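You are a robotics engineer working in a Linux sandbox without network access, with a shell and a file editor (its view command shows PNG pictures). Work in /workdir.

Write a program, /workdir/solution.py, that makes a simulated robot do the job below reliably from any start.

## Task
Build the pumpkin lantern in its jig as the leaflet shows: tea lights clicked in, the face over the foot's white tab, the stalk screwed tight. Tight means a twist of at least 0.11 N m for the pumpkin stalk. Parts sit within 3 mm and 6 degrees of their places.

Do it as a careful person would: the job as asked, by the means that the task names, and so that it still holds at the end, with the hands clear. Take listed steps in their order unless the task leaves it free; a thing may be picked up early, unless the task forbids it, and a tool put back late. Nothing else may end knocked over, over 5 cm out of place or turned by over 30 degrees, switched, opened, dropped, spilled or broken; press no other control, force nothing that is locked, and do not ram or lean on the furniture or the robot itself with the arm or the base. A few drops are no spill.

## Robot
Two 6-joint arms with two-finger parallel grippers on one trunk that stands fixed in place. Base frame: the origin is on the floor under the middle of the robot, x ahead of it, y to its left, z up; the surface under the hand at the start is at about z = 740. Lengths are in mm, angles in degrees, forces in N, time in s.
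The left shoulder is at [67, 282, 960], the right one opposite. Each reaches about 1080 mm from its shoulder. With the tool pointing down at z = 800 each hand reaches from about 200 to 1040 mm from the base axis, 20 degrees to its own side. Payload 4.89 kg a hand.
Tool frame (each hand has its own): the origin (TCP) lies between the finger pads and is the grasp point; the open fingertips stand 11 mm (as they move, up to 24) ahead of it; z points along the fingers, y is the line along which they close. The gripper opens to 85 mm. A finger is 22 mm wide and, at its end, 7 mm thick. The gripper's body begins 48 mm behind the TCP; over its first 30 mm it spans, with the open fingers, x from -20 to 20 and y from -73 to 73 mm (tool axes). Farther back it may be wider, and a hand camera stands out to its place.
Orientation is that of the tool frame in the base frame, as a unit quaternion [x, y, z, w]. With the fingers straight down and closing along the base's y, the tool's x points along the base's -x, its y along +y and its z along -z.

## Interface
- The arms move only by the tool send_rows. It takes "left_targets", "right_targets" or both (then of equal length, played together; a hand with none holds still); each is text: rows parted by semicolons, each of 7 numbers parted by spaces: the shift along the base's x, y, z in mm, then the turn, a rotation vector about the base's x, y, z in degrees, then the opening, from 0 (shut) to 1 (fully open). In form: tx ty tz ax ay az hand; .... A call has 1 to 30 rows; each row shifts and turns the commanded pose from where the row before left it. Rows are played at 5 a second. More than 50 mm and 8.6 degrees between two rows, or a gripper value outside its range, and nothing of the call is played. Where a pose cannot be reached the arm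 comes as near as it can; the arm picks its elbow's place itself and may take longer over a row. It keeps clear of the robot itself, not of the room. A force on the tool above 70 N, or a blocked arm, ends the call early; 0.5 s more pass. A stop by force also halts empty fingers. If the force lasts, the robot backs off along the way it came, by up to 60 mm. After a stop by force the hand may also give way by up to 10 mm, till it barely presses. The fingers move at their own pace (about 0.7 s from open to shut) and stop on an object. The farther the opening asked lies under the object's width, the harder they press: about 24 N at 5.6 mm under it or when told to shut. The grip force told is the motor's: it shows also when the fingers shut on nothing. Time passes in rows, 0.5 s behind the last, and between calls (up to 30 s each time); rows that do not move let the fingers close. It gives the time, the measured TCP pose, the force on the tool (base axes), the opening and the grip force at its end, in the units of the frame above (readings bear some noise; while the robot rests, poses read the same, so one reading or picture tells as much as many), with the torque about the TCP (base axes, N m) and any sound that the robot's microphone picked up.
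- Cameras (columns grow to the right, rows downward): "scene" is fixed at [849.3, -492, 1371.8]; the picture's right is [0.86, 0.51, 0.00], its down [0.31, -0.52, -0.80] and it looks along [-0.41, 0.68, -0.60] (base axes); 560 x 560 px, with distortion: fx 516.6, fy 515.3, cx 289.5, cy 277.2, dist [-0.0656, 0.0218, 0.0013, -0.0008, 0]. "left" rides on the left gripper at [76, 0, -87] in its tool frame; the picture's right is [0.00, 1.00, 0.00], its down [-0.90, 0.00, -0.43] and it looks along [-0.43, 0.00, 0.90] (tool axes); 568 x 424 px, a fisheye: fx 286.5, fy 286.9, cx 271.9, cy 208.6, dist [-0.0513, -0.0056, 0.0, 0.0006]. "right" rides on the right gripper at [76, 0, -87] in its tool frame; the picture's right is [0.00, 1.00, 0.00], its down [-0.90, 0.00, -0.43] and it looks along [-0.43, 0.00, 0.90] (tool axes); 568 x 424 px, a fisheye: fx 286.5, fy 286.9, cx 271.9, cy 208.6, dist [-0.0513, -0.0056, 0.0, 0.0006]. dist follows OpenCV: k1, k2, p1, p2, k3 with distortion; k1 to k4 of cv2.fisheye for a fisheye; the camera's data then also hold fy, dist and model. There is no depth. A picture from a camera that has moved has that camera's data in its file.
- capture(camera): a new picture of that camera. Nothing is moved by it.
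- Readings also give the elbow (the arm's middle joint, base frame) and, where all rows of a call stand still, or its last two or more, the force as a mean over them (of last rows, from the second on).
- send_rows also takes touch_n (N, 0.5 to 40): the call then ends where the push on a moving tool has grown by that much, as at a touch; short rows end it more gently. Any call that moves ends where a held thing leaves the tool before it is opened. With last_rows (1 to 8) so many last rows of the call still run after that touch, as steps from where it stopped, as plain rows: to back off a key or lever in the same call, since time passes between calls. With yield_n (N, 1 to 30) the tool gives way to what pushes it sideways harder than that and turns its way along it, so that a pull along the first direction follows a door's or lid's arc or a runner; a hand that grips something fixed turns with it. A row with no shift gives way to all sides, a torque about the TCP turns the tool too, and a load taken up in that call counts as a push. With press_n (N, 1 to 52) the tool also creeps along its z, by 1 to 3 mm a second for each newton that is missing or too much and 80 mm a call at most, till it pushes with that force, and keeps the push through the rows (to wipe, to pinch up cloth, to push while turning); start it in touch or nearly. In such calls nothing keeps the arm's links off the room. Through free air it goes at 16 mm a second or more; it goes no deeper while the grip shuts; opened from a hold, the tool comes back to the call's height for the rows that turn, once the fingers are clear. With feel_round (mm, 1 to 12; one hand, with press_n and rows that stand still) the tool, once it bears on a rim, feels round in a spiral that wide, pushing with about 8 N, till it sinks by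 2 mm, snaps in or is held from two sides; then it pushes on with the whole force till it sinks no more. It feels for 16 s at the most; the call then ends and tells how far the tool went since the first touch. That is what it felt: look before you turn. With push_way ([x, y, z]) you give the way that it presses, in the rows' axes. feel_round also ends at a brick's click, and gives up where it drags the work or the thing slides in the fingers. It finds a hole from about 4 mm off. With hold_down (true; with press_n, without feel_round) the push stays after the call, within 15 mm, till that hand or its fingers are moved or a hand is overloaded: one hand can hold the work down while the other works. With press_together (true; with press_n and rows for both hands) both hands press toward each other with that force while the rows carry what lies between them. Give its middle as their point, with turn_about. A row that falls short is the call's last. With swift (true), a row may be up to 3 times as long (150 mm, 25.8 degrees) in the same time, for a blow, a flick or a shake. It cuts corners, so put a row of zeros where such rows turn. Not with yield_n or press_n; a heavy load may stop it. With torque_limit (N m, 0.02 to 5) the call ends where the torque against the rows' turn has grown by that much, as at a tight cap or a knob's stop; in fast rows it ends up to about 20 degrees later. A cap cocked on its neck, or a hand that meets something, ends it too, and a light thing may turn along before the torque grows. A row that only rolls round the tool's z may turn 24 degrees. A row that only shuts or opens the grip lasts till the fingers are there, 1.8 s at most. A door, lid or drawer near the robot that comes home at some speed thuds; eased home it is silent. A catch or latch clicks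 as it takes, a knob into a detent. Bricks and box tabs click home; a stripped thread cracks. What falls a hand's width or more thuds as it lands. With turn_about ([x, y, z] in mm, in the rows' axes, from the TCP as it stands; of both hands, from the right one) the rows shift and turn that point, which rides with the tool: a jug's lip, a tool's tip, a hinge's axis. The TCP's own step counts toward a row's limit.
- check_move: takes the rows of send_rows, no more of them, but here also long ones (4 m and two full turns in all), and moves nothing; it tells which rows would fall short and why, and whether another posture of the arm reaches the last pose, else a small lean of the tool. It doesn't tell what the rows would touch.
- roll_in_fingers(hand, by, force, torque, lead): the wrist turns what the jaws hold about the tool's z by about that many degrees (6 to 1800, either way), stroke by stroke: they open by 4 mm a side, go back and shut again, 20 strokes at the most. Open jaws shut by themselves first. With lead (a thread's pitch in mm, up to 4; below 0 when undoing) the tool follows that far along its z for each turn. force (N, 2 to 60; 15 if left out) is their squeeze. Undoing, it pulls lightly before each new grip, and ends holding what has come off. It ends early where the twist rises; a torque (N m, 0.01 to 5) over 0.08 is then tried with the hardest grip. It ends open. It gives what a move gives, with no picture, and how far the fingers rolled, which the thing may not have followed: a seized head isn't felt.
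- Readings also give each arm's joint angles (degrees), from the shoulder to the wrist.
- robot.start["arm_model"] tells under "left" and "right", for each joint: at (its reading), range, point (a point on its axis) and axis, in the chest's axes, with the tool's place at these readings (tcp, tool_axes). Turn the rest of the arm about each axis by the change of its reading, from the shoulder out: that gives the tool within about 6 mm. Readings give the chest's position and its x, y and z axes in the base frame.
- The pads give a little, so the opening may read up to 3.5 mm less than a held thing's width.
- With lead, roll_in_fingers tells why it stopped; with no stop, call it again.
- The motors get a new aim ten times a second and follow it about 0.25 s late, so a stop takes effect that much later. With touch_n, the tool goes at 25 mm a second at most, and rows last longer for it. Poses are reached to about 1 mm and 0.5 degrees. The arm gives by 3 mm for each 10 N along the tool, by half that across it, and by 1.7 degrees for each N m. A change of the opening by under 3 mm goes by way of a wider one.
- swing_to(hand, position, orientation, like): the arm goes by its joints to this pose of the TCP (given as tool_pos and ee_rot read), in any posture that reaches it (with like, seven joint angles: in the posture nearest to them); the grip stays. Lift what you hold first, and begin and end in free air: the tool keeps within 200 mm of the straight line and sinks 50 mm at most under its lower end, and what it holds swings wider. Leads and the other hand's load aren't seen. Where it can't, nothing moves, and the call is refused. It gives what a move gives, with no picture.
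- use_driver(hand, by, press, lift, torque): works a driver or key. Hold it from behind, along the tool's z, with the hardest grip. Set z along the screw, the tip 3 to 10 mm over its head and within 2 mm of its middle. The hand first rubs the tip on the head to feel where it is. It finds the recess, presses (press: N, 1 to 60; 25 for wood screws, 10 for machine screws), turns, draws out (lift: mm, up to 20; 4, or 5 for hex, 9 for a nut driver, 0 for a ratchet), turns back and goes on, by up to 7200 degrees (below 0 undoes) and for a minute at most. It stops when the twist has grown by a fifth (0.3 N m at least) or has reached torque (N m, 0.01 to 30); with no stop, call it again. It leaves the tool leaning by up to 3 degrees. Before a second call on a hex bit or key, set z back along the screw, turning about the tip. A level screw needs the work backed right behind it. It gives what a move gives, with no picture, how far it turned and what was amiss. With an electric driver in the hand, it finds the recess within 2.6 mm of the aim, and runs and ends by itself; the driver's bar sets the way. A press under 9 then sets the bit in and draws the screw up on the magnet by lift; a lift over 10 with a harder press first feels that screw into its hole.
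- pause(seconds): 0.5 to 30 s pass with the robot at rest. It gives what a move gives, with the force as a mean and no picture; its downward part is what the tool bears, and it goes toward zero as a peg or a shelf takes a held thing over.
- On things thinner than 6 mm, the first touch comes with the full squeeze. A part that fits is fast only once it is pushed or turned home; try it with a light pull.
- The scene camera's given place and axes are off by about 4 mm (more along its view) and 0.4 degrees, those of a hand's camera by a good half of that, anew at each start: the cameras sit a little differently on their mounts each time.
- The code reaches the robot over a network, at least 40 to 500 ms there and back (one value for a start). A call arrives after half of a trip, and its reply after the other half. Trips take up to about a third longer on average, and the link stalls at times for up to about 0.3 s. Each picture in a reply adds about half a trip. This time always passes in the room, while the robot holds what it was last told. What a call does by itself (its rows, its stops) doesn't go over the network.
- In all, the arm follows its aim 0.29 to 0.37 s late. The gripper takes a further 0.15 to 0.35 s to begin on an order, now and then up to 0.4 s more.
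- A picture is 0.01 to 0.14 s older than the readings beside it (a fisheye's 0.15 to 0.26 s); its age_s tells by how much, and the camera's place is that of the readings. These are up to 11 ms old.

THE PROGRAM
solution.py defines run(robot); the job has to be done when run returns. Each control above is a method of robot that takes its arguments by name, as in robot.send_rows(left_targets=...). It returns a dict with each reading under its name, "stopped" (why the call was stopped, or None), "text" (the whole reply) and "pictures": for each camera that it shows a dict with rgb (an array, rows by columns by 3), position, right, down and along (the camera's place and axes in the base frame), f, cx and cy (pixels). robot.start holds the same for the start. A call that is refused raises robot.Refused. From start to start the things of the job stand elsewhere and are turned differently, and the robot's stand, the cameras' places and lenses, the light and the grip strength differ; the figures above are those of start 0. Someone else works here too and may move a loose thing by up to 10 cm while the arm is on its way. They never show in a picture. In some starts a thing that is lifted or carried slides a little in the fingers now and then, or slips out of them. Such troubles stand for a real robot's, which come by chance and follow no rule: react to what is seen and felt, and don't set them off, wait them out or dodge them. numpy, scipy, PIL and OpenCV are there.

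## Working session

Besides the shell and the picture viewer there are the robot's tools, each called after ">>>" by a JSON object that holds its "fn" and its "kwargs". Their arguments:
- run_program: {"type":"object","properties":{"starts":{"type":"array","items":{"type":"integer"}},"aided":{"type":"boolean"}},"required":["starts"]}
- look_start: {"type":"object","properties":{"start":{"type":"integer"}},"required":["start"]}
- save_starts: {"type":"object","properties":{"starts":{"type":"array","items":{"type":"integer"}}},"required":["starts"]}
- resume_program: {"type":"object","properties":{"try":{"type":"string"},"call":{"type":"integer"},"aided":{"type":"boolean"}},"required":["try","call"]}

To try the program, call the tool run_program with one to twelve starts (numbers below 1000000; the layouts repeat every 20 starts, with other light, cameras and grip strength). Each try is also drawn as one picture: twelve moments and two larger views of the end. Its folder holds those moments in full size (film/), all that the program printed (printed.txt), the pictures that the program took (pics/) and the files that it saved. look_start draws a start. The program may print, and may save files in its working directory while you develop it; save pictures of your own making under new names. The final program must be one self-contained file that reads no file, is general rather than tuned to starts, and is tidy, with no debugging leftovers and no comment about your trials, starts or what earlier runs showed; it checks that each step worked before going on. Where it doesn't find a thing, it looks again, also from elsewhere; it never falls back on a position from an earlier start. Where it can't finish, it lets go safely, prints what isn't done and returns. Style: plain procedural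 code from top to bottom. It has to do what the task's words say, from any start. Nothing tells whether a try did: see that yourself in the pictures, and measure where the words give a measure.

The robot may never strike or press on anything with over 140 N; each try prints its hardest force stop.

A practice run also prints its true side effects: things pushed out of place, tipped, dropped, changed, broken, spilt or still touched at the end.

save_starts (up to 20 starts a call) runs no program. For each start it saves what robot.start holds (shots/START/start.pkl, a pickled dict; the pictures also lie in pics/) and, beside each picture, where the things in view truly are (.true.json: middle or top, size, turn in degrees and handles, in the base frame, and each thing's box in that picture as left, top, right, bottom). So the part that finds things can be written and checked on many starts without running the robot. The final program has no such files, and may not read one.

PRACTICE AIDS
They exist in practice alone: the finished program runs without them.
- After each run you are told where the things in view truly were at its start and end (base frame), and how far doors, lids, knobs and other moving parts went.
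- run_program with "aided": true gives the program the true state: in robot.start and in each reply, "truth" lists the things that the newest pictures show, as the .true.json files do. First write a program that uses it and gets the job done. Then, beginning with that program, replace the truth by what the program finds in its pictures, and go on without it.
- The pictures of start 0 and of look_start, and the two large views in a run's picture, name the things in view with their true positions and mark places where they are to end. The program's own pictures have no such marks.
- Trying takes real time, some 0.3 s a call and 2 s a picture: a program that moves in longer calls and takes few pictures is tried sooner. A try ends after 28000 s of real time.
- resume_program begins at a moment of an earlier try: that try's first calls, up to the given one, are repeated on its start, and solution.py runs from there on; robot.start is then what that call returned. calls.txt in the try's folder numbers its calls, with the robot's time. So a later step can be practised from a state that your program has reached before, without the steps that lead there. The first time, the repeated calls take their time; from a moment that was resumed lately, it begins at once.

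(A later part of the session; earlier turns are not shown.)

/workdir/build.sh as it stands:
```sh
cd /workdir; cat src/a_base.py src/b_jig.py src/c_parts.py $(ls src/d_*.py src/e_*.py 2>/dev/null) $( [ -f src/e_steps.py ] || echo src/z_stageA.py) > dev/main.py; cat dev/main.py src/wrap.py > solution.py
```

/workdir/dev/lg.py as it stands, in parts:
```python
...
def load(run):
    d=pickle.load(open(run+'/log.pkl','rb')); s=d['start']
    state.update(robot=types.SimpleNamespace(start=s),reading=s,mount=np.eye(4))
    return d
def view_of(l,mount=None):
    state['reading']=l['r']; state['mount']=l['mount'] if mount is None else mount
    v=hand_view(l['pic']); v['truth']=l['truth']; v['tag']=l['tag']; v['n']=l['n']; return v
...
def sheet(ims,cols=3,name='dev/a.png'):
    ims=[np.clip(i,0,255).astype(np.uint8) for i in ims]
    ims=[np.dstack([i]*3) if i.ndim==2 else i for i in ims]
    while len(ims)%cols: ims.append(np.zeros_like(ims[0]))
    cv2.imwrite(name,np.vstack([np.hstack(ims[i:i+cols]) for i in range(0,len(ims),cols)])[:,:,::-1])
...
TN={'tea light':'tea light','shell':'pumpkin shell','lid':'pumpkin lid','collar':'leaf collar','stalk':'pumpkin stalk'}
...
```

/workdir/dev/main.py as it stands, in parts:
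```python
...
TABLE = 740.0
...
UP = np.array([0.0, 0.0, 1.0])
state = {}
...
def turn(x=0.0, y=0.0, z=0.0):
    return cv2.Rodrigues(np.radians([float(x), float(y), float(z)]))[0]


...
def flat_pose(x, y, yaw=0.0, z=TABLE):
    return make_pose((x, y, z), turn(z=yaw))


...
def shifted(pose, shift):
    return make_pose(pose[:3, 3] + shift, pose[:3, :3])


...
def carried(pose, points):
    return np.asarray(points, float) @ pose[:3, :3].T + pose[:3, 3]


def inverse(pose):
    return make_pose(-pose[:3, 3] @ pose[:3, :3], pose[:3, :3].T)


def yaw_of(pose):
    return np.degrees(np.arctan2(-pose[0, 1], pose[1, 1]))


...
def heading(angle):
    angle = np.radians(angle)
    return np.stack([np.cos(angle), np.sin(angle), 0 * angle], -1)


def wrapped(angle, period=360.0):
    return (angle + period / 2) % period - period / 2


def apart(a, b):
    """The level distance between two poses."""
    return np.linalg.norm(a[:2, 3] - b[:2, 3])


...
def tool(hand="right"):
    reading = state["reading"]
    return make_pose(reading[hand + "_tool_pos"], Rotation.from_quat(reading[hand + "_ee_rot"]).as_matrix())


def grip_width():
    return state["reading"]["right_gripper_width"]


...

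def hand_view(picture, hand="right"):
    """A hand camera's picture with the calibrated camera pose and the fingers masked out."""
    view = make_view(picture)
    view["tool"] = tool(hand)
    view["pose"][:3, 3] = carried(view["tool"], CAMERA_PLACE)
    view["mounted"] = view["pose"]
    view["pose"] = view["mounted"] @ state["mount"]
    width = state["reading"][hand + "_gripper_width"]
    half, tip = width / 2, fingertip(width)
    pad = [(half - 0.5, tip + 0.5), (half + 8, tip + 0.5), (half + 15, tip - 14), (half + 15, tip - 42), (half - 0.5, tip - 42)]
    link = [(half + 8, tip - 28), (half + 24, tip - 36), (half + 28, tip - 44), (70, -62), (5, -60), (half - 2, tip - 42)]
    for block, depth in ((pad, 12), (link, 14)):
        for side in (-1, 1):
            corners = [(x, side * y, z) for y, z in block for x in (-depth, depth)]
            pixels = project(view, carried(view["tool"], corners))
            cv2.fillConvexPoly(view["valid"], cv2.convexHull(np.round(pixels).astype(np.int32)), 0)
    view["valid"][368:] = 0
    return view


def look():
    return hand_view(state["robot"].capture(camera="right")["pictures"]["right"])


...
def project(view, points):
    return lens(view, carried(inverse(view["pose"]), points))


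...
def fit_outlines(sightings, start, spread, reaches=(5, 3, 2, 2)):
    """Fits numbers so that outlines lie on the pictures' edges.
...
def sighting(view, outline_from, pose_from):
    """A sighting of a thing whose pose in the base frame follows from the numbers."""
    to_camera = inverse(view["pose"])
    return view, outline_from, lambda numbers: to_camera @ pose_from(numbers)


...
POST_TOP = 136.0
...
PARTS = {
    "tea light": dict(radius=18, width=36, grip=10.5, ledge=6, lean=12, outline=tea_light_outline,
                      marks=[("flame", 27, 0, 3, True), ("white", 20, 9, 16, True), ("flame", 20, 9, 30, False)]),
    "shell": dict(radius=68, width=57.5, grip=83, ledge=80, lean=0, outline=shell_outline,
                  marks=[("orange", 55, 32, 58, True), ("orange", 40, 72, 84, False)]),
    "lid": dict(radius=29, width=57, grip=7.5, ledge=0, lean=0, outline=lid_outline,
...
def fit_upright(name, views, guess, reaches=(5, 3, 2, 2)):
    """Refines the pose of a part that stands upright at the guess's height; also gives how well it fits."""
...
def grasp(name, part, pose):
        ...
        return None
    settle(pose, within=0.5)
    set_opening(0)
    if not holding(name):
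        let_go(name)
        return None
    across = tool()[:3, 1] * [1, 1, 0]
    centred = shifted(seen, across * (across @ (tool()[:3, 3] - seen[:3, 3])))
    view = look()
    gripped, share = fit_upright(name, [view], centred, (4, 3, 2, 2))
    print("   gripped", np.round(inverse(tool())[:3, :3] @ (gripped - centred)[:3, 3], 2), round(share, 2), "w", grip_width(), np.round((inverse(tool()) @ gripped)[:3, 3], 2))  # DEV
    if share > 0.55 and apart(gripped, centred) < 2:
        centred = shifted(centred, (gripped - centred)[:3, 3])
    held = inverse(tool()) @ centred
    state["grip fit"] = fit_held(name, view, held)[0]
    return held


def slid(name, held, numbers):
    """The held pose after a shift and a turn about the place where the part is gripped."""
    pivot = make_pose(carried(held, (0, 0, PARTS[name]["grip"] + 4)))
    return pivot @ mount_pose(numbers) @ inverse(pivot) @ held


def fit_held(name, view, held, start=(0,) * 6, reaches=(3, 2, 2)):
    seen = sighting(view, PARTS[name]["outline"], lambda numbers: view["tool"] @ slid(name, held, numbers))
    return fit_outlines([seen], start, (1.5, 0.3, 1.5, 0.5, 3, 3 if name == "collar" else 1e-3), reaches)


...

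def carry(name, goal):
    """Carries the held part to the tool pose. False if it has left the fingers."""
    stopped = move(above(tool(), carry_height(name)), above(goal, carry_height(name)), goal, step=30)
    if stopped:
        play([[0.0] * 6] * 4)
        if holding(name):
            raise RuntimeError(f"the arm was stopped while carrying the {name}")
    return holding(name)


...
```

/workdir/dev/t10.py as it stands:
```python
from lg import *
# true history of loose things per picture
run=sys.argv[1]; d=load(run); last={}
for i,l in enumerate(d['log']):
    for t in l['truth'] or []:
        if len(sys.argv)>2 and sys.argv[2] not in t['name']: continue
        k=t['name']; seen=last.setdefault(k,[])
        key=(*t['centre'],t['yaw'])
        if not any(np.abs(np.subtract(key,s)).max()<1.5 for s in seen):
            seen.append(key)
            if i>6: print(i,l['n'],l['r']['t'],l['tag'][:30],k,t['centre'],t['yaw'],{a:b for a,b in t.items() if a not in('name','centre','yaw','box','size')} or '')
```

```bash
cd /workdir; grep -h "   X\|rolled" runs/014_start17/out.txt runs/014_start19/out.txt; head -8 runs/014_start15/moves.txt | cut -c1-400; grep -v cand runs/014_start10/out.txt | tr -s ' ' | cut -c1-90 | awk '/lower/{printf "%s;", $0; next}{print}' | sed 's/ lower//g; s/ off//g' | cut -c1-900
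```

```text
   rolled 1060.0 126.6 None None
   rolled 462.0 125.0 the twist at the wrist rose to the torque asked for None
   X 0.12 0.0 the twist at the wrist rose to the torque asked for None
   X 0.15 1.0 the twist at the wrist rose to the torque asked for None
   X 0.2 1.0 the twist at the wrist rose to the torque asked for None
   X 0.25 8.0 the twist at the wrist rose to the torque asked for None
   X 0.3 5.0 the twist at the wrist rose to the torque asked for None
   X 0.35 7.0 the twist at the wrist rose to the torque asked for None
   X 0.4 8.0 the twist at the wrist rose to the torque asked for None
   X 0.5 7.0 the twist at the wrist rose to the torque asked for None
   X 0.6 61.0 the twist at the wrist rose to the torque asked for None
   X 0.8 120.0 None None
   rolled 1060.0 126.6 None None
   rolled 468.0 125.0 the twist at the wrist rose to the torque asked for None
   X 0.12 0.0 the twist at the wrist rose to the torque asked for None
   X 0.15 1.0 the twist at the wrist rose to the torque asked for None
   X 0.2 1.0 the twist at the wrist rose to the torque asked for None
   X 0.25 0.0 the twist at the wrist rose to the torque asked for None
   X 0.3 8.0 the twist at the wrist rose to the torque asked for None
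   X 0.35 120.0 None None
   X 0.4 120.0 None None
   X 0.5 120.0 None None
   X 0.6 120.0 None None
   X 0.8 120.0 None None
1 send_rows {'left_targets': (19, '-36.814 -0.884 6.327 0.000 0.000 0.000 1.000')} 
    t 1.6 [638.7, -260.9, 984.7] F [-0.1, -0.7, 0.4] T [-0.08, 0.0, -0.03] w 85.2 0.0 q7 2.4 stopped in row 5 (left hand): the force on the tool passed its limit at 70 N (the readings are from after the stop); the commanded pose is now the measured one {'the left forearm leant on something, up to 127 N': '', 'hardest press of base, trunk or arm so far': '71 N', 'stops so far': '1, the hardest at 7
2 send_rows {'right_targets': (9, '0.000 0.000 0.000 0.000 0.000 0.000 1.000')} 
    t 5.7 [600.3, 6.1, 1050.4] F [-0.1, -0.9, 0.8] T [-0.02, -0.01, -0.03] w 85.2 0.1 q7 -10.2  {'the left forearm leant on something, up to 23 N': '', 'hardest press of base, trunk or arm so far': '71 N', 'stops so far': '1, the hardest at 70 N'}
3 send_rows {'right_targets': (1, '0.000 0.000 0.000 0.000 0.000 0.000 1.000')} 
    t 6.8 [600.5, 5.8, 1050.5] F [-0.6, 0.0, 0.6] T [0.0, 0.01, 0.01] w 85.2 0.1 q7 -10.2  {'the left forearm leant on something, up to 11 N': '', 'hardest press of base, trunk or arm so far': '71 N', 'stops so far': '1, the hardest at 70 N'}
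5 send_rows {'right_targets': (7, '0.000 0.000 0.000 0.000 0.000 0.000 1.000')} 
    t 9.7 [452.6, 83.9, 1052.0] F [0.2, -0.1, -0.3] T [0.0, -0.02, -0.02] w 85.2 0.2 q7 -4.6  {'the left forearm leant on something, up to 9 N': '', 'hardest press of base, trunk or arm so far': '71 N', 'stops so far': '1, the hardest at 70 N'}
mount [1.68, 0.06, 1.47, -0.02, 0.22, 0.2, 480.83, -315.11, -90.03, 0.23, -0.19, 0.1] 0.97
tea light t 35.7
 grasp tea light cost 3.36 yaw 6 direct True
 hover [ 597.84 -363.37] 0.81
 gripped [-0.05 -0.1 -0.01] 0.75 w 36.0 [-2.68 -0.12 34.09]
 hold [-0.07, 0.25, -0.0, -0.39, 0.51, -0.0] 0.91 w 36.0
 [0. 0.] [ 0.68 -1.15 7.4 ] ; [0.9 0. ] [ 0.38 -0.35 6.8 ] ; hold [1.14, 0.17, 0.1, -0.2, -0.98, -0.0] 0.5 w 35.4
SLID tea light [1.0, 0.2, 0.4, -0.2, -1.1, -0.0] 0.5
tea light t 117.8
 grasp tea light cost 3.55 yaw -4 direct True
 hover [ 599.99 -362.26] 0.82
 gripped [-0.02 0.03 -0. ] 0.79 w 36.1 [-2.03 0.13 33.08]
 hold [-0.06, 0.28, 0.33, -0.03, 0.53, -0.0] 0.92 w 36.1
 [0. 0.] [ 0.45 -0.03 5.2 ] ; nudge [-0.15 0.67 0.3 ] snap
 home [-0.05 0.37 0.3 ] snap
 foot [ 480.95 -314.72 -89.41] 0.93
 sits tea light [0.19 0.18] 0.81 turned 0.0
tea light t 186.6
 grasp tea light cost 0.4 yaw 70 direct True
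 hover [ 326.88 -420.62] 0.88
 gripped [ 0.03 -0.32 0.01] 0.88 w 35.6 [-2.43 -0.12 33.32]
 hold [0.11, -0.09, 1.5, 0.56, -0.03, 0.0] 0.91 w 35.6
 [0. 0.] [-0.3 -0.31 6.9 ] ; [0.9 0. ] [0.1 0.59 6.5 ] ; hold [0.39, 0.15, 1.49, 0.09, 0.27, 0.0] 0.49 w 35.6
SLID tea light [1.7, 0.1, 0.5, 0.1, -3.6, 0.0] 0.49
tea light t 256.6
 grasp tea light cost 0.4 yaw -80 direct True
 hover [ 330.61 -421.33] 0.7
 gripped [0.48 0.4 0.1 ] 0.84 w 36.0 [-1.46 0.29 34.34]
 hold [0.21, -0.65, -0.26, 0.54, -0.1, 0.0] 0.91 w 36.0
 [0. 0.] [-0.68 0.28 0.5 ] snap; nudge [-0.38 0.38 0.5 ] snap
 home [-0.38 0.38 0.5 ] snap
 foot [ 480.83 -314.94 -90.14] 0.95
 sits tea light [0.04 0.13] 0.79 turned 0.0
shell t 326.8
 face 48.5 0.86
 grasp shell cost 1.0 yaw 59 direct True
 hover [ 430.35 -116.03] 1.0
 gripped [-0.14 -0.08 -0. ] 0.92 w 57.1 [ 6.100e-01 -1.000e-02 1.026e+02]
 hold [0.23, 0.23, 2.38, -0.21, -0.14, -0.0] 0.95 w 56.9
SLID shell [7.1, 0.3, -1.7, -0.4, -8.9, -0.0] 0.98
 [0. 0.] [ 0.88 -0.82 33.96] ; [0.9 0. ] [ 0.18 0.48 33.76] ; hold [0.31, 0.08, -0.22, 0.13, 0.19, 0.0] 0.97 w 56.9
 [0.5 0.8] [ 0.28 0.18 33.86] ; [-0.4 0.8] [-0.62 0.88 33.86] ; [-0.9 0. ] [-1.12 -0.12 34.06] ; [-0.5 -0.8] [ 0.18 -1.02 33.56] ; hold [0.25, 0.12, -0.38, 0.16, 0.04, 0.0] 0.97 w 56.9
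 [ 0.5 -0.8] [ 1.58 -1.12 33.36] ; [1.8 0. ] [ 2.28 -0.52 33.56] ; [1.4 1.2] [ 1.98 1.48 33.86] ; [0.3 1.8] [ 0.28 1.88 33.86] ; hold [0.09, 0.16, -0.56, 0.23, 0.05, 0.0] 0.97 w 56.9
 [-0.9 1.6] [-0.72 1.58 33.86] ; [-1.7 0.6] [-1.42 0.68 33.56] ; [-1.7 -0.6] [-1.62 -0.82 33.66] ; [-0.9 -1.6] [-0.82 -1.92 33.16] ; hold [0.13, 0.14, -0.28, 0.18, -0.25, 0.0] 0.98 w 56.9
 [ 0.3 -1.8] [ 0.18 -1.12 33.56] ; [ 1.4 -1.2] [ 0.68 -1.62 33.26] ; [2.7 0. ] [ 2.18 -1.62 33.26] ; [2.3 1.3] [ 2.28 1.18 33.56] ; hold [0.2, 0.1, -0.35, 0.19, -0.22, 0.0] 0.95 w 56.9
 [1.4 2.3] [ 1.58 3.38 33.76] ; [0. 2.7] [ 0.18 2.88 33.86] ; [-1.3 2.3] [-0.92 1.98 33.66] ; [-2.3 1.3] [-2.12 0.58 33.56] ; hold [0.21, 0.05, -0.23, 0.11, -0.39, 0.0] 0.98 w 56.9
 [-2.7 0. ] [-2.22 -0.42 33.36] ; [-2.3 -1.4] [-2.12 -1.52 33.36] ; [-1.4 -2.3] [ 0.08 -2.42 20.26] ; [-0.5 -2.3] [-0.42 -3.52 19.86] ; hold [-0.09, 0.04, -0.39, 0.06, -0.87, 0.0] 0.97 w 56.9
 [-0.9 -1.6] [-0.82 -1.52 20.16] ; [-1.8 -1.6] [-1.42 -2.42 19.76] ; [-2.3 -2.3] [-1.82 -2.52 19.36] ; [-1.8 -3.1] [-2.02 -3.42 19.66] ; hold [0.16, 0.17, -0.27, 0.07, -0.95, 0.0] 0.93 w 56.9
 [-0.9 -3.1] [-0.22 -3.22 19.76] ; [ 0.4 -2.3] [ 0.38 -1.52 19.86] ; [ 0. -1.2] [-0.82 -1.42 19.66] ; [-1. -0.6] [-0.02 -0.02 19.86] ; hold [0.0, 0.18, -0.28, -0.05, -1.31, 0.0] 0.92 w 56.9
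 [-2.3 -0.8] [-1.32 -0.92 19.26] ; [-3. -1.7] [-4.52 -1.42 19.46] ; [-3. -3.] [-3.12 -2.42 19.06] ; [-2.3 -3.9] [-2.12 -3.52 18.16] ; hold [0.0, 0.2, -0.23, 0.06, -1.72, 0.0] 0.95 w 56.9
 [-1. -4.1] [-1.32 -4.22 10.16] ; [-0.1 -4.1] [ 0.08 -3.82 10.46] ; [-0.6 -3.3] [-0.22 -2.02 10.36] ; [-1.5 -3.3] [-1.42 -2.32 10.16] ; hold [-0.57, 0.16, -0.32, -0.13, -3.4, 0.0] 0.92 w 56.9
SLID shell [-7.4, -0.0, 3.8, -0.3, 5.4, -0.0] 0.97
 [0.9 0. ] [0.74 0.58 0.65] ; home [-1.02 9.28 5.76] 
 foot [ 480.93 -315.08 -90.21] 0.96
 sits shell [-1.3 1.6] 1.0 turned 0.2
lid t 699.1
 grasp lid cost 0.4 yaw 132 direct True
 hover [ 275.74 -146.35] 0.99
 gripped [-0.44 -0.06 0. ] 1.0 w 58.1 [-7.00e-02 -1.00e-02 2.83e+01]
 hold [-0.51, -0.01, -0.31, 0.22, -0.82, 0.0] 0.98 w 58.1
 [0. 0.] [ 0.17 -0.49 0.1 ] ; home [ 0.17 -0.29 0.1 ] 
 foot [ 481.3 -315.39 -90.04] 1.0
 sits lid [-0.45 0.46] 0.73 turned 0.0
collar t 765.6
 grasp collar cost 0.0 yaw -10 direct True
 hover [ 556.94 -505.24] 0.72
 gripped [-0.35 -0.19 0. ] 0.51 w 21.8 [-0.28 -0.07 28.7 ]
 hold [-2.57, -0.03, 3.13, -0.61, -4.17, -4.56] 0.34 w 21.2
SLID collar [-1.0, -0.1, 1.1, -0.5, -0.2, 11.5] 0.85
 [0. 0.] [ 0.03 -0.51 -0.8 ] ; home [ 0.13 0.49 -0.9 ] 
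 foot [ 480.47 -315.14 -89.71] 0.9
 sits collar [-0.7 0.28] 0.89 turned -1.9
stalk t 825.9
 grasp stalk cost 6.84 yaw -133 direct False
 hover [ 262.48 -314.53] 0.83
 gripped [-0.87 0.16 0.24] 0.85 w 23.2 [ 1.94 0.35 34.89]
stalk t 875.2
 grasp stalk cost 0.1 yaw 15 direct True
 hover [ 330.62 -230.45] 0.69
 gripped [-0.49 -0.26 -0. ] 0.74 w 24.3 [ 2.00e-02 -4.10e-01 3.67e+01]
 hold [0.1, 0.17, 0.35, 0.09, -0.32, 0.0] 0.81 w 24.3
 [0. 0.] [0.02 0.52 0.2 ] ; stroke 313 touch -0.2 sank 0.8 None
 stroke 313 touch -1.2 sank 1.0 None
 rolled 1070.0 126.5 None None
 f:1127 < play:134 < move:162 < settle:171 < tighten:987 < put_in:1068 < build_step:1089 <
KeyError('dev time limit')
```

View /workdir/runs/014_start15/film.png

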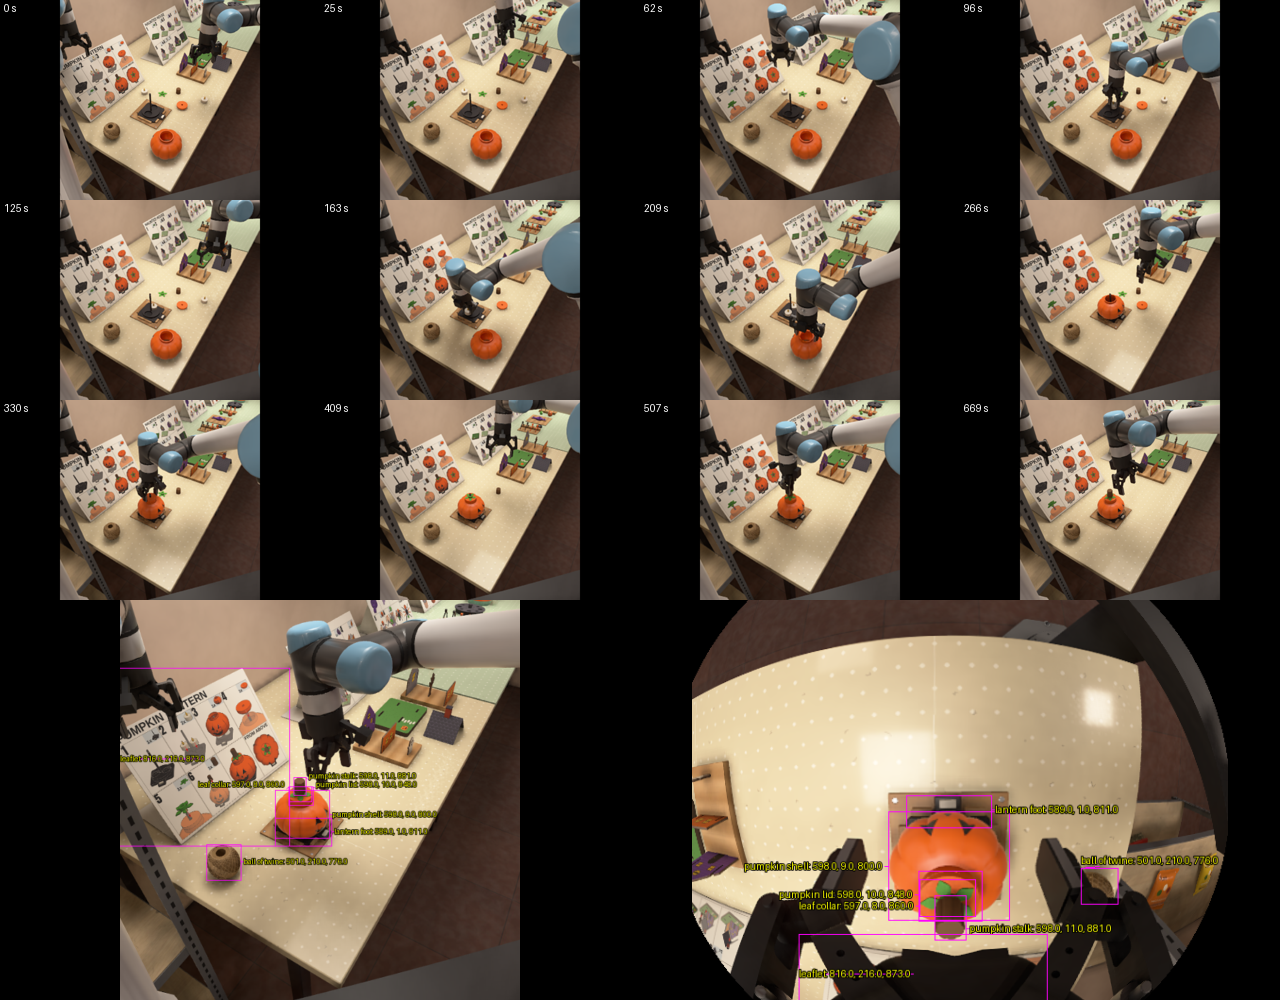

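```bash
cd /workdir; ls shots | tr '\n' ' '; cat > dev/t11.py <<'E'
from lg import *
import json
np.set_printoptions(precision=0,suppress=True,linewidth=220)
ims=[]
for i in sorted(int(x) for x in __import__('os').listdir('shots') if x.isdigit()):
    s=pickle.load(open(f'shots/{i}/start.pkl','rb'))
    T=[t for f in glob.glob(f'shots/{i}/**/*.true.json',recursive=True) for t in (lambda j: j if isinstance(j,list) else j.get('things',[]))(json.load(open(f)))]
    f=[t for t in T if t['name']=='lantern foot']
    P=np.array(s['arm_model']['left']['point'])+s['chest position']
    if not f: print(i,'nofoot'); continue
    f=f[0]; J=flat_pose(*(np.array(f['centre'])+turn(z=f['yaw'])@[0,13,0])[:2],f['yaw'],0)
    print(i,f['yaw'],J[:2,3],'L',np.array(s['left_tool_pos']),np.array(s['left_joint angles']),'jig: sh',carried(inverse(J),P[0])[:2],'el',carried(inverse(J),s['left_elbow']),'tool',carried(inverse(J),s['left_tool_pos'])[:2],'R',np.array(s['right_tool_pos']))
s=pickle.load(open('shots/15/start.pkl','rb')); print(np.array(s['arm_model']['left']['point'])+s['chest position']); print(s['arm_model']['left']['range'])
E
OMP_NUM_THREADS=1 python3 dev/t11.py; ls shots/15/pics
```

```text
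0 1 10 11 12 13 14 15 16 17 18 19 2 3 4 5 6 7 8 9 0 -45.0 [597. 152.] L [ 469.  306. 1052.] [ -3. -11.   0. 113. 102.  90.  -3.] jig: sh [-569. -190.] el [-619. -254. 1376.] tool [-200.   19.] R [ 606. -104. 1038.]
1 -45.0 [633.  46.] L [ 444.  166. 1051.] [ 16.  -6.   0. 109. 103.  90.  16.] jig: sh [-670. -141.] el [-699. -170. 1382.] tool [-219.  -48.] R [ 529. -184. 1057.]
2 -45.0 [597.  10.] L [ 364.  135. 1030.] [ 24. -11.   0. 117. 106.  90.  24.] jig: sh [-670.  -90.] el [-747. -127. 1378.] tool [-253.  -77.] R [ 676. -314. 1019.]
3 -90.0 [530.  85.] L [ 497.  260. 1056.] [  3.  -5.   0. 108. 103.  90.   3.] jig: sh [-335. -470.] el [-330. -508. 1384.] tool [-174.  -33.] R [ 594. -211. 1084.]
4 -45.0 [633. 116.] L [ 457.  325. 1091.] [ -6. -14.   0. 110.  96.  90.  -6.] jig: sh [-620. -191.] el [-681. -275. 1373.] tool [-272.   23.] R [ 611. -142. 1009.]
5 -45.0 [633. 116.] L [ 506.  241. 1062.] [  6.  -3.   0. 105. 102.  90.   6.] jig: sh [-620. -191.] el [-634. -210. 1383.] tool [-178.   -2.] R [ 643. -289. 1007.]
6 -45.0 [597.  81.] L [ 440.  178. 1090.] [ 15.  -8.   0. 105.  97.  90.  15.] jig: sh [-619. -140.] el [-667. -176. 1380.] tool [-179.  -43.] R [ 538. -156. 1010.]
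7 -45.0 [597.  10.] L [ 366.  128. 1085.] [ 25. -12.   0. 109.  97.  90.  25.] jig: sh [-670.  -90.] el [-753. -128. 1379.] tool [-247.  -80.] R [ 621. -225. 1002.]
8 -90.0 [ 480. -265.] L [ 560.  -14. 1003.] [ 29.  24.   0.  82. 105.  90.  29.] jig: sh [-685. -420.] el [-597. -277. 1349.] tool [-251.   80.] R [ 469. -582. 1036.]
9 -45.0 [668. 152.] L [ 485.  281. 1095.] [  1.  -9.   0. 105.  96.  90.   1.] jig: sh [-619. -241.] el [-659. -290. 1381.] tool [-221.  -39.] R [ 541. -146. 1075.]
10 -90.0 [ 480. -315.] L [ 557.  -60. 1023.] [ 33.  27.   0.  74. 101.  90.  33.] jig: sh [-735. -420.] el [-624. -262. 1340.] tool [-255.   77.] R [ 507. -619. 1027.]
11 -90.0 [480.  35.] L [520. 209. 999.] [  9.   3.   0. 108. 111.  90.   9.] jig: sh [-385. -420.] el [-373. -398. 1384.] tool [-174.   40.] R [ 682. -223. 1026.]
12 -45.0 [597.  10.] L [ 364.  134. 1024.] [ 24. -11.   0. 117. 106.  90.  24.] jig: sh [-670.  -90.] el [-742. -126. 1379.] tool [-252.  -77.] R [ 571. -212. 1014.]
13 -45.0 [668.  81.] L [ 472.  303. 1034.] [ -2. -10.   0. 115. 105.  90.  -2.] jig: sh [-669. -190.] el [-714. -248. 1377.] tool [-296.   18.] R [ 542. -142. 1080.]
14 -45.0 [633.  46.] L [ 416.  229. 1033.] [  9. -14.   0. 118. 105.  90.   9.] jig: sh [-670. -141.] el [-745. -206. 1374.] tool [-283.  -25.] R [ 579. -149. 1019.]
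15 -45.0 [597.  10.] L [ 728.  302. 1050.] [-1. 25.  0. 73. 98. 90. -1.] jig: sh [-670.  -90.] el [-546.   33. 1346.] tool [-114.  299.] R [ 638. -261.  985.]
16 -45.0 [597.  81.] L [ 425.  210. 1087.] [ 11. -12.   0. 109.  97.  90.  11.] jig: sh [-619. -140.] el [-693. -198. 1376.] tool [-213.  -30.] R [ 606. -177. 1076.]
17 -45.0 [633. 187.] L [ 458.  322. 1069.] [ -5. -14.   0. 113.  99.  90.  -5.] jig: sh [-570. -241.] el [-630. -323. 1373.] tool [-219.  -28.] R [ 552.  -98. 1024.]
18 -45.0 [668.  81.] L [ 504.  246. 1026.] [  5.  -2.   0. 110. 107.  90.   5.] jig: sh [-670. -190.] el [-678. -208. 1386.] tool [-233.    0.] R [ 664. -294.  994.]
19 -90.0 [480.  35.] L [ 487.  277. 1022.] [  1.  -6.   0. 114. 108.  90.   1.] jig: sh [-385. -420.] el [-378. -462. 1384.] tool [-242.    7.] R [ 599. -172. 1007.]
[[  60.  420.  960.]
 [  63.  282.  960.]
 [  63.  282.  960.]
 [ 237.  417. 1347.]
 [ 625.  426. 1292.]
 [ 628.  299. 1292.]
 [ 728.  302. 1192.]]
[[-170.0, 170.0], [-95.0, 112.0], [0.0, 0.0], [2.0, 164.0], [-66.0, 273.0], [-170.0, 170.0], [-175.0, 175.0]]
000_left.json
000_left.png
000_left.true.json
000_right.json
000_right.png
000_right.true.json
000_scene.json
000_scene.png
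000_scene.true.json
```

```bash
cd /workdir; grep -c "leant\|pressed" runs/01[34]_*/moves.txt | grep -v ":0"; cat > dev/t12.py <<'E'
from lg import *
np.set_printoptions(precision=1,suppress=True,linewidth=200)
# true in-hand motion between the gripped picture and later hold pictures
for run in sorted(glob.glob(sys.argv[1])):
    d=load(run); L=d['log']; ref=None; before=[]
    for i,l in enumerate(L):
        if l['tag'].startswith(('grasp','check_hold')) and l['r']['right_grip_force']>10:
            state['reading']=l['r']; T=tool()
            c=[t for t in l['truth'] if np.linalg.norm((np.array(t['centre'])-T[:3,3])[:2])<14 and t['name'] in TN.values()]
            c=sorted(c,key=lambda t:-t['centre'][2])[:1]
            if not c: 
                if l['tag'].startswith('grasp'): ref=None
                continue
            t=c[0]; p=carried(inverse(T),t['centre']); y=wrapped(t['yaw']-yaw_of(T))
            if l['tag'].startswith('grasp'): ref=(p,y,t['name'])
            elif ref is not None and ref[2]==t['name']:
                if np.abs(p-ref[0]).max()>1.6 or abs(wrapped(y-ref[1]))>2 or t['tilt']>1: print(run[-11:],i,l['tag'][:18],t['name'],p-ref[0],'yaw %.1f'%wrapped(y-ref[1]),'tilt',t['tilt'])
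E
OMP_NUM_THREADS=1 python3 dev/t12.py 'runs/01[34]_*' | awk '{k=$1 $4 $5; if (c[k]++<3) print}'
cat > dev/t13.py <<'E'
from lg import *
ims=[]
for run,idx in eval(sys.argv[1]):
    d=load('runs/'+run); L=d['log']
    I=[i for i,l in enumerate(L) if l['tag'].startswith('check_hold')]
    for k in idx:
        v=view_of(L[I[k]]); print(run,I[k],L[I[k]]['tag']); ims.append(cv2.resize(v['rgb'][100:368,130:420],(435,402)))
sheet(ims,3)
E
OMP_NUM_THREADS=1 python3 dev/t13.py "[('014_start10',[0,1,4,6,7,-2])]"
```

```text
runs/014_start15/moves.txt:230
/013_start5 31 check_hold/put_in/ pumpkin shell [ 0.  -1.  -0.6] yaw 4.9 tilt 0
/013_start8 17 check_hold/put_in/ tea light [-1.1 -0.5  4.2] yaw 2.9 tilt 0
/013_start9 11 check_hold/put_in/ tea light [-1.   0.4  4.4] yaw -0.3 tilt 0
/013_start9 30 check_hold/put_in/ pumpkin shell [0.1 0.1 0.4] yaw -3.4 tilt 0
/013_start9 36 check_hold/put_in/ pumpkin lid [-0.6 -0.   0.7] yaw -6.0 tilt 0
014_start10 12 check_hold/lower_i tea light [0.6 0.2 1.9] yaw 4.8 tilt 1
014_start10 23 check_hold/put_in/ tea light [0.2 0.2 2.4] yaw 1.4 tilt 0
014_start10 35 check_hold/put_in/ pumpkin shell [0.3 0.5 2.7] yaw 0.5 tilt 0
014_start10 36 check_hold/lower_i pumpkin shell [0.4 0.1 3.6] yaw 0.4 tilt 9
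014_start10 37 check_hold/lower_i pumpkin shell [-0.4  0.4  3.4] yaw 0.4 tilt 9
014_start10 58 check_hold/put_in/ leaf collar [ 0.3 -1.3 -0.2] yaw -12.3 tilt 0
014_start10 68 check_hold/put_in/ pumpkin stalk [-0.7  0.3 -0.1] yaw 3.9 tilt 0
014_start11 17 check_hold/put_in/ tea light [-1.  -0.2 -0.8] yaw 4.1 tilt 1
014_start11 23 check_hold/put_in/ pumpkin shell [0.  0.4 3.1] yaw 1.8 tilt 0
014_start11 42 check_hold/put_in/ pumpkin stalk [-0.4  0.   0.3] yaw -2.1 tilt 1
014_start19 29 check_hold/put_in/ pumpkin shell [-0.4  0.8  1.4] yaw 5.4 tilt 0
014_start10 11 check_hold/put_in/build_step
014_start10 12 check_hold/lower_into/put_in
014_start10 24 check_hold/lower_into/put_in
014_start10 35 check_hold/put_in/build_step
014_start10 36 check_hold/lower_into/put_in
014_start10 58 check_hold/put_in/build_step
```

View /workdir/dev/a.png

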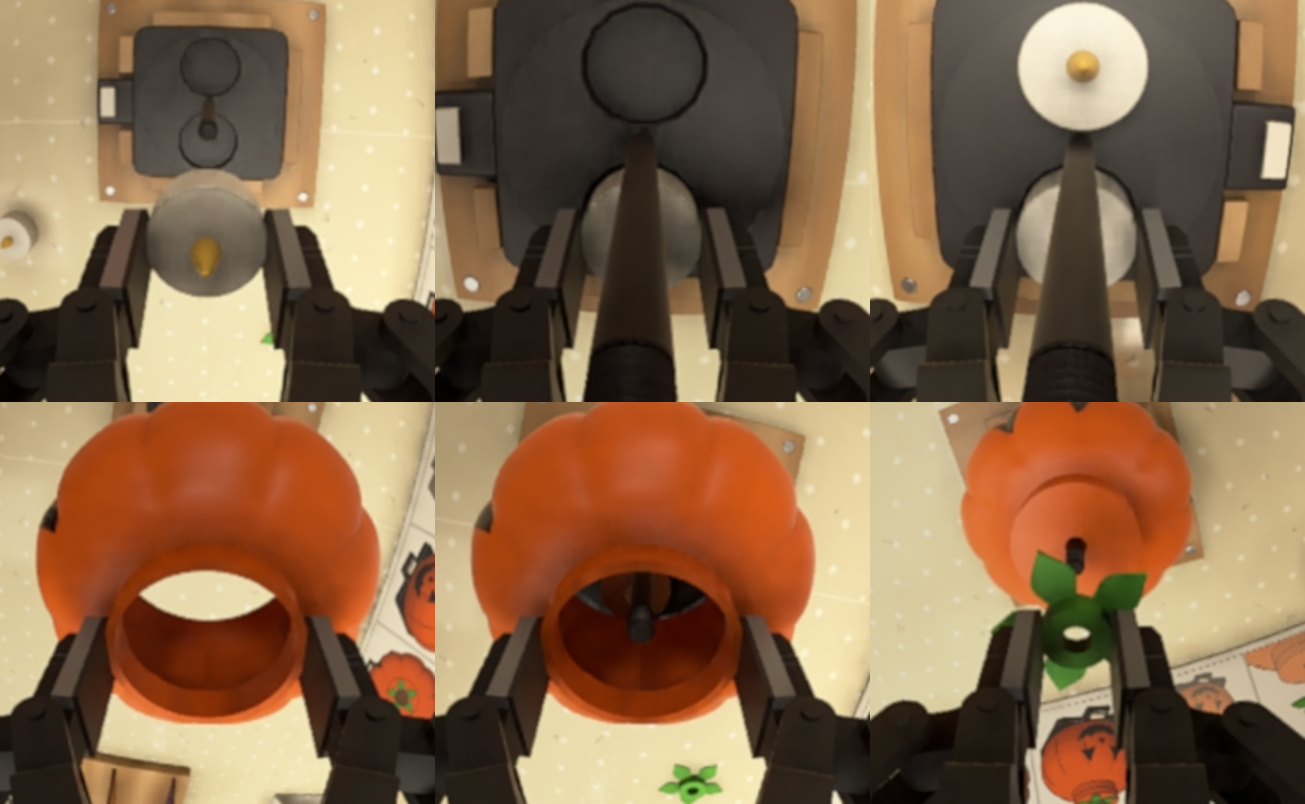

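```bash
cd /workdir; grep -B4 "left the tool" runs/014_start19/moves.txt | cut -c1-150; OMP_NUM_THREADS=1 python3 dev/t10.py runs/014_start19 | grep -i "shell\|collar" | cut -c1-130; python3 - <<'E'
def sub(f,a,b):
    s=open(f).read(); assert s.count(a)==1,(f,a,s.count(a)); open(f,'w').write(s.replace(a,b))
s=open('/workdir/src/d_handle.py').read()
a=s.index('def slid('); b=s.index('def carry(')
s=s[:a]+'''def fit_slide(name, view, held):
    """How far the held part is down and turned in the fingers, and how well that fits the picture."""
    seen = sighting(view, PARTS[name]["outline"], lambda numbers: view["tool"] @ held @ flat_pose(*numbers[:3], z=-numbers[3]))
    yaws = (0, -12, 12, -24, 24) if name == "collar" else (0,)
    spread = (0.02, 0.02, 5 if name == "collar" else 1e-3, 3)
    fits = [fit_outlines([seen], (0, 0, yaw, down), spread, (3, 2, 2)) for yaw in yaws for down in (0, 3, 6)]
    numbers, share = max(fits, key=lambda fit: fit[1])
    return numbers[2], numbers[3], share


def check_hold(name, held):
    """The part's pose in the fingers now, or None if it hangs askew or can't be made out."""
    view = look()
    if name == "tea light":
        hide(view, carried(state["foot"], [5 * heading(angle) + z * UP for angle in range(0, 360, 45) for z in (22, POST_TOP)]))
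    turned, down, share = fit_slide(name, view, held)
    print("   hold", round(turned, 1), round(down, 1), round(share, 2), "w", grip_width())  # DEV
    if share < 0.5:
        return None
    return held @ flat_pose(0, 0, turned * (abs(turned) > 3), -down * (abs(down) > 1.5))


'''+s[b:]
s=s.replace('''    held = inverse(tool()) @ centred
    state["grip fit"] = fit_held(name, view, held)[0]
    return held
''','''    return inverse(tool()) @ centred
''').replace('''    view = look()
    gripped, share = fit_upright(name, [view], centred''','''    gripped, share = fit_upright(name, [look()], centred''')
open('/workdir/src/d_handle.py','w').write(s)
sub('/workdir/src/a_base.py','''            corners = [(x, side * y, z) for y, z in block for x in (-depth, depth)]
            pixels = project(view, carried(view["tool"], corners))
            cv2.fillConvexPoly(view["valid"], cv2.convexHull(np.round(pixels).astype(np.int32)), 0)
''','''            hide(view, carried(view["tool"], [(x, side * y, z) for y, z in block for x in (-depth, depth)]))
''')
sub('/workdir/src/a_base.py','''def hand_view(''','''def hide(view, corners):
    """Masks out what a convex body with these corners covers."""
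    cv2.fillConvexPoly(view["valid"], cv2.convexHull(np.round(project(view, corners)).astype(np.int32)), 0)


def hand_view(''')
E
sh build.sh; cat > dev/t14.py <<'E'
from lg import *
import main, re
np.set_printoptions(precision=1,suppress=True,linewidth=200)
NT={v:k for k,v in TN.items()}; R={}
for run in sorted(glob.glob(sys.argv[1])):
    d=load(run); L=d['log']; txt=open(run+'/out.txt').read()
    m=eval(re.search(r'mount (\[.*?\])',txt).group(1)); foot=flat_pose(*m[6:9])
    for i,l in enumerate(L):
        if not(l['tag'].startswith(('grasp','check_hold')) and l['r']['right_grip_force']>10): continue
        v=view_of(l); T=v['tool']; w=grip_width()
        c=[t for t in l['truth'] if np.linalg.norm((np.array(t['centre'])-T[:3,3])[:2])<14 and t['name'] in TN.values()]
        t=(sorted(c,key=lambda t:-t['centre'][2])or[None])[0]
        if l['tag'].startswith('grasp'):
            hv=view_of(L[i-1]); state['reading']=l['r']; tz=T[2,3]-TABLE
            name='shell' if tz>80 else 'lid' if w>50 else 'tea light' if w>30 else 'collar' if tz<32 else 'stalk'
            g=flat_pose(*carried(T,(0,0,20))[:2]); g=flat_pose(*t['centre'][:2]) if t and name!='collar' else g
            seen,_=fit_upright(name,[hv],g,(8,5,3,2,2))
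            across = T[:3, 1] * [1, 1, 0]; centred = shifted(seen, across * (across @ (T[:3, 3] - seen[:3, 3])))
            gr,share=fit_upright(name,[v],centred,(4,3,2,2))
            if share > 0.55 and apart(gr, centred) < 2: centred = shifted(centred, (gr - centred)[:3, 3])
            held=inverse(T)@centred; ref=None if t is None else (carried(inverse(T),t['centre']),wrapped(t['yaw']-yaw_of(T)))
        else:
            if name=='tea light': hide(v, carried(foot, [5 * heading(angle) + z * UP for angle in range(0, 360, 45) for z in (22, POST_TOP)]))
            tu,dn,sh=fit_slide(name,v,held)
            tr=(np.nan,np.nan) if t is None or ref is None or t['name']!=TN[name] else (wrapped(t['yaw']-yaw_of(T)-ref[1]),(carried(inverse(T),t['centre'])-ref[0])[2])
            R.setdefault(name+(' low' if 'lower' in l['tag'] else ''),[]).append((tu,dn,sh,*tr))
for k,r in R.items():
    r=np.array(r); print(k); print(' down ',r[:,1]); print(' true ',r[:,4]); print(' share',(r[:,2]*100).astype(int))
    if 'collar' in k: print(' turn',r[:,0]); print(' true',r[:,3])
E
OMP_NUM_THREADS=1 python3 dev/t14.py 'runs/01[34]_*'
```

```text
    t 190.8 [355.7, 211.3, 842.7] F [0.2, 0.0, 0.2] T [-0.03, 0.03, -0.01] w 74.5 0.0 q7 -21.1  
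96 send_rows {'right_targets': (2, '0.000 0.000 0.000 0.000 0.000 0.000 0.000')} 
    t 193.1 [355.6, 211.4, 842.8] F [0.4, 0.7, 0.2] T [0.03, 0.0, -0.05] w 57.9 20.0 q7 -21.1  
98 send_rows {'right_targets': (15, '0.000 0.000 29.440 0.000 0.000 0.000 0.000')} 
    t 195.5 [365.2, 196.7, 990.4] F [-0.9, -0.3, 0.7] T [-0.08, -0.02, -0.01] w 0.2 15.8 q7 -22.5 stopped in row 8 (right hand): the held thing left t
--
    t 399.8 [542.3, -180.9, 768.1] F [0.7, -1.1, 0.0] T [-0.01, 0.01, -0.03] w 38.9 0.0 q7 -14.4  
209 send_rows {'right_targets': (2, '0.000 0.000 0.000 0.000 0.000 0.000 0.000')} 
    t 401.4 [542.3, -180.9, 768.2] F [-0.5, -0.6, -0.7] T [0.02, -0.03, -0.05] w 21.1 19.5 q7 -14.4  
211 send_rows {'right_targets': (16, '0.000 0.000 29.467 0.000 0.000 0.000 0.000')} 
    t 403.5 [542.3, -179.9, 875.4] F [0.7, 0.4, -2.4] T [0.01, 0.08, 0.0] w 0.0 15.8 q7 -14.3 stopped in row 6 (right hand): the held thing left the t
23 102 201.1 look_from/look_at/locate pumpkin shell [344.0, 218.0, 786.0] -90.0 {'tilt': 0, 'foot_top_z': [740.0, 833.0]}
29 123 236.8 check_hold/put_in/build_step pumpkin shell [480.0, 33.0, 935.0] -85.0 {'tilt': 0, 'foot_top_z': [888.0, 982.0]}
30 135 265.1 look_from/look_at/inspect pumpkin shell [480.0, 34.0, 800.0] -86.0 {'tilt': 0, 'foot_top_z': [754.0, 847.0]}
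31 150 293.9 look_from/look_at/inspect pumpkin shell [479.0, 35.0, 800.0] -91.0 {'tilt': 0, 'foot_top_z': [754.0, 847.0]}
43 216 411.0 look_from/look_at/locate leaf collar [542.0, -178.0, 744.0] -50.0 {'tilt': 0, 'foot_top_z': [740.0, 749.0]}
49 236 448.6 check_hold/put_in/build_step leaf collar [482.0, 32.0, 921.0] -18.0 {'tilt': 0, 'foot_top_z': [916.0, 925.0]}
50 249 473.8 look_from/look_at/inspect leaf collar [483.0, 34.0, 860.0] -17.0 {'tilt': 0, 'foot_top_z': [856.0, 865.0]}
tea light
 down  [ 0.6  0.1  0.1 -0.2  0.6  1.1  0.3 -0.1  0.7  0.1  0.7  0.1  0.4  0.1 -0.7 -1.  -0.4  5.   5.3  0.5  0.3  0.5  2.5  0.3 -0.  -1.5 -1.9  0.6  1.9 -0.3 -0.5  0.  -1.4  1.  -0.2  0.6  0.4  0.6  0.4
 -0.1  0.  -0.4  0.3]
 true  [ 0.1 -0.1  0.  -0.5  0.2 -0.4 -0.1 -0.4  0.3  0.4 -0.1 -0.1  0.7  0.5 -0.2  0.1  0.2  4.2  4.4 -0.6 -0.1  0.3  2.4  0.  -0.3 -0.8 -0.2 -0.3  0.2 -0.5 -0.  -0.1  0.7 -0.5 -0.1  0.2 -0.2 -0.3  0.6
  0.2  0.5  0.  -0. ]
 share [87 92 72 78 87 74 86 93 89 94 89 87 89 85 63 73 73 94 89 88 88 87 91 52 85 70 52 77 87 68 87 78 63 75 91 93 90 84 94 59 93 88 92]
shell
 down  [-0.4 -0.1 -0.9 -0.4 -0.7 -0.5 -0.5 -0.2 -0.6  1.3  2.1  3.7 -0.8 -0.9 -0.3 -0.1 -0.4 -0.1 -0.7  0.2]
 true  [ 0.9 -0.6  0.7 -0.4  0.9 -0.6  0.9 -1.  -0.8  0.4  2.7  3.1  0.5 -0.6  0.6  1.   0.7 -0.3 -0.2  1.4]
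 share [ 79  61  93  69  80  90  89  74  87  62  71  64  77  95  67  66  88  81 100  65]
lid
 down  [-0.2 -0.1 -0.4 -0.5 -0.3  0.1 -0.1  0.1  0.1 -1.1  0.3 -0.5  0.   0.4 -0.1 -0.3  0.2 -0.3  0. ]
 true  [ 0.4  0.4  0.4  1.   0.8  0.6  0.6  0.4  0.7 -0.2  0.6  0.2  0.3  0.8 -0.3  0.3  0.3  0.1  0.6]
 share [ 97  92  85 100  97  99  92  96  93  97  91  95  82  89  76  95  91  96  90]
collar
 down  [-0.1  0.5 -0.2 -0.8  0.9  0.6  0.2 -0.7 -0.7 -0.3  1.2  0.3  0.3  0.6 -0.7 -0.7 -0.8  0.5 -1.3]
 true  [ 0.   0.9  0.5  0.7  0.9  0.7  0.6  0.2  0.9 -0.2  0.8  0.2  0.9 -0.   0.3 -0.3  0.9  0.8  0.2]
 share [64 72 58 64 60 59 62 58 73 69 56 70 58 67 60 62 67 67 66]
 turn [  0.1  -1.5   2.9  -0.3  -1.5  -1.4  -0.6  -1.6   0.6 -10.1   0.1  -1.3   2.    3.   -0.8   2.6   0.   -1.4   0.8]
 true [  0.1   0.2   0.6   0.2   0.3  -0.7   0.1  -0.2   0.8 -12.3  -1.9  -0.1   0.2   0.1  -0.7  -0.1   0.3  -0.   -0.1]
stalk
 down  [ 0.4 -0.6 -0.1  0.8  0.3  0.  -0.7  0.1  0.7  0.5 -0.1  0.6 -0.2 -1.1 -0.6  0.3  0.8 -0.1 -0.1]
 true  [ 0.2  0.1  0.2  0.2 -0.3  0.2  0.3 -0.  -0.4 -0.1  0.3 -0.4  0.4 -0.3  0.7 -0.5  0.3 -0.2  0. ]
 share [67 65 67 84 76 64 80 64 70 74 75 66 67 62 68 76 69 76 64]
tea light low
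 down  [ 2.9  3.1 -1.4]
 true  [1.9 1.6 0.2]
 share [71 93 82]
shell low
 down  [ 2.3  2.   1.7  2.   1.9  2.   1.4  1.7  1.4  1.3  0.3 -0.4]
 true  [ 3.6  3.4  2.7  3.   3.3  3.4  2.6  3.4  3.5  2.7  2.7 -0.9]
 share [ 92  92  93  86  90  69  73  60  60  53  53 100]
lid low
 down  [-0.2 -0.6 -0.1]
 true  [ 1.  -0.3  0.2]
 share [86 92 89]
stalk low
 down  [-0.4]
 true  [0.]
 share [61]
```

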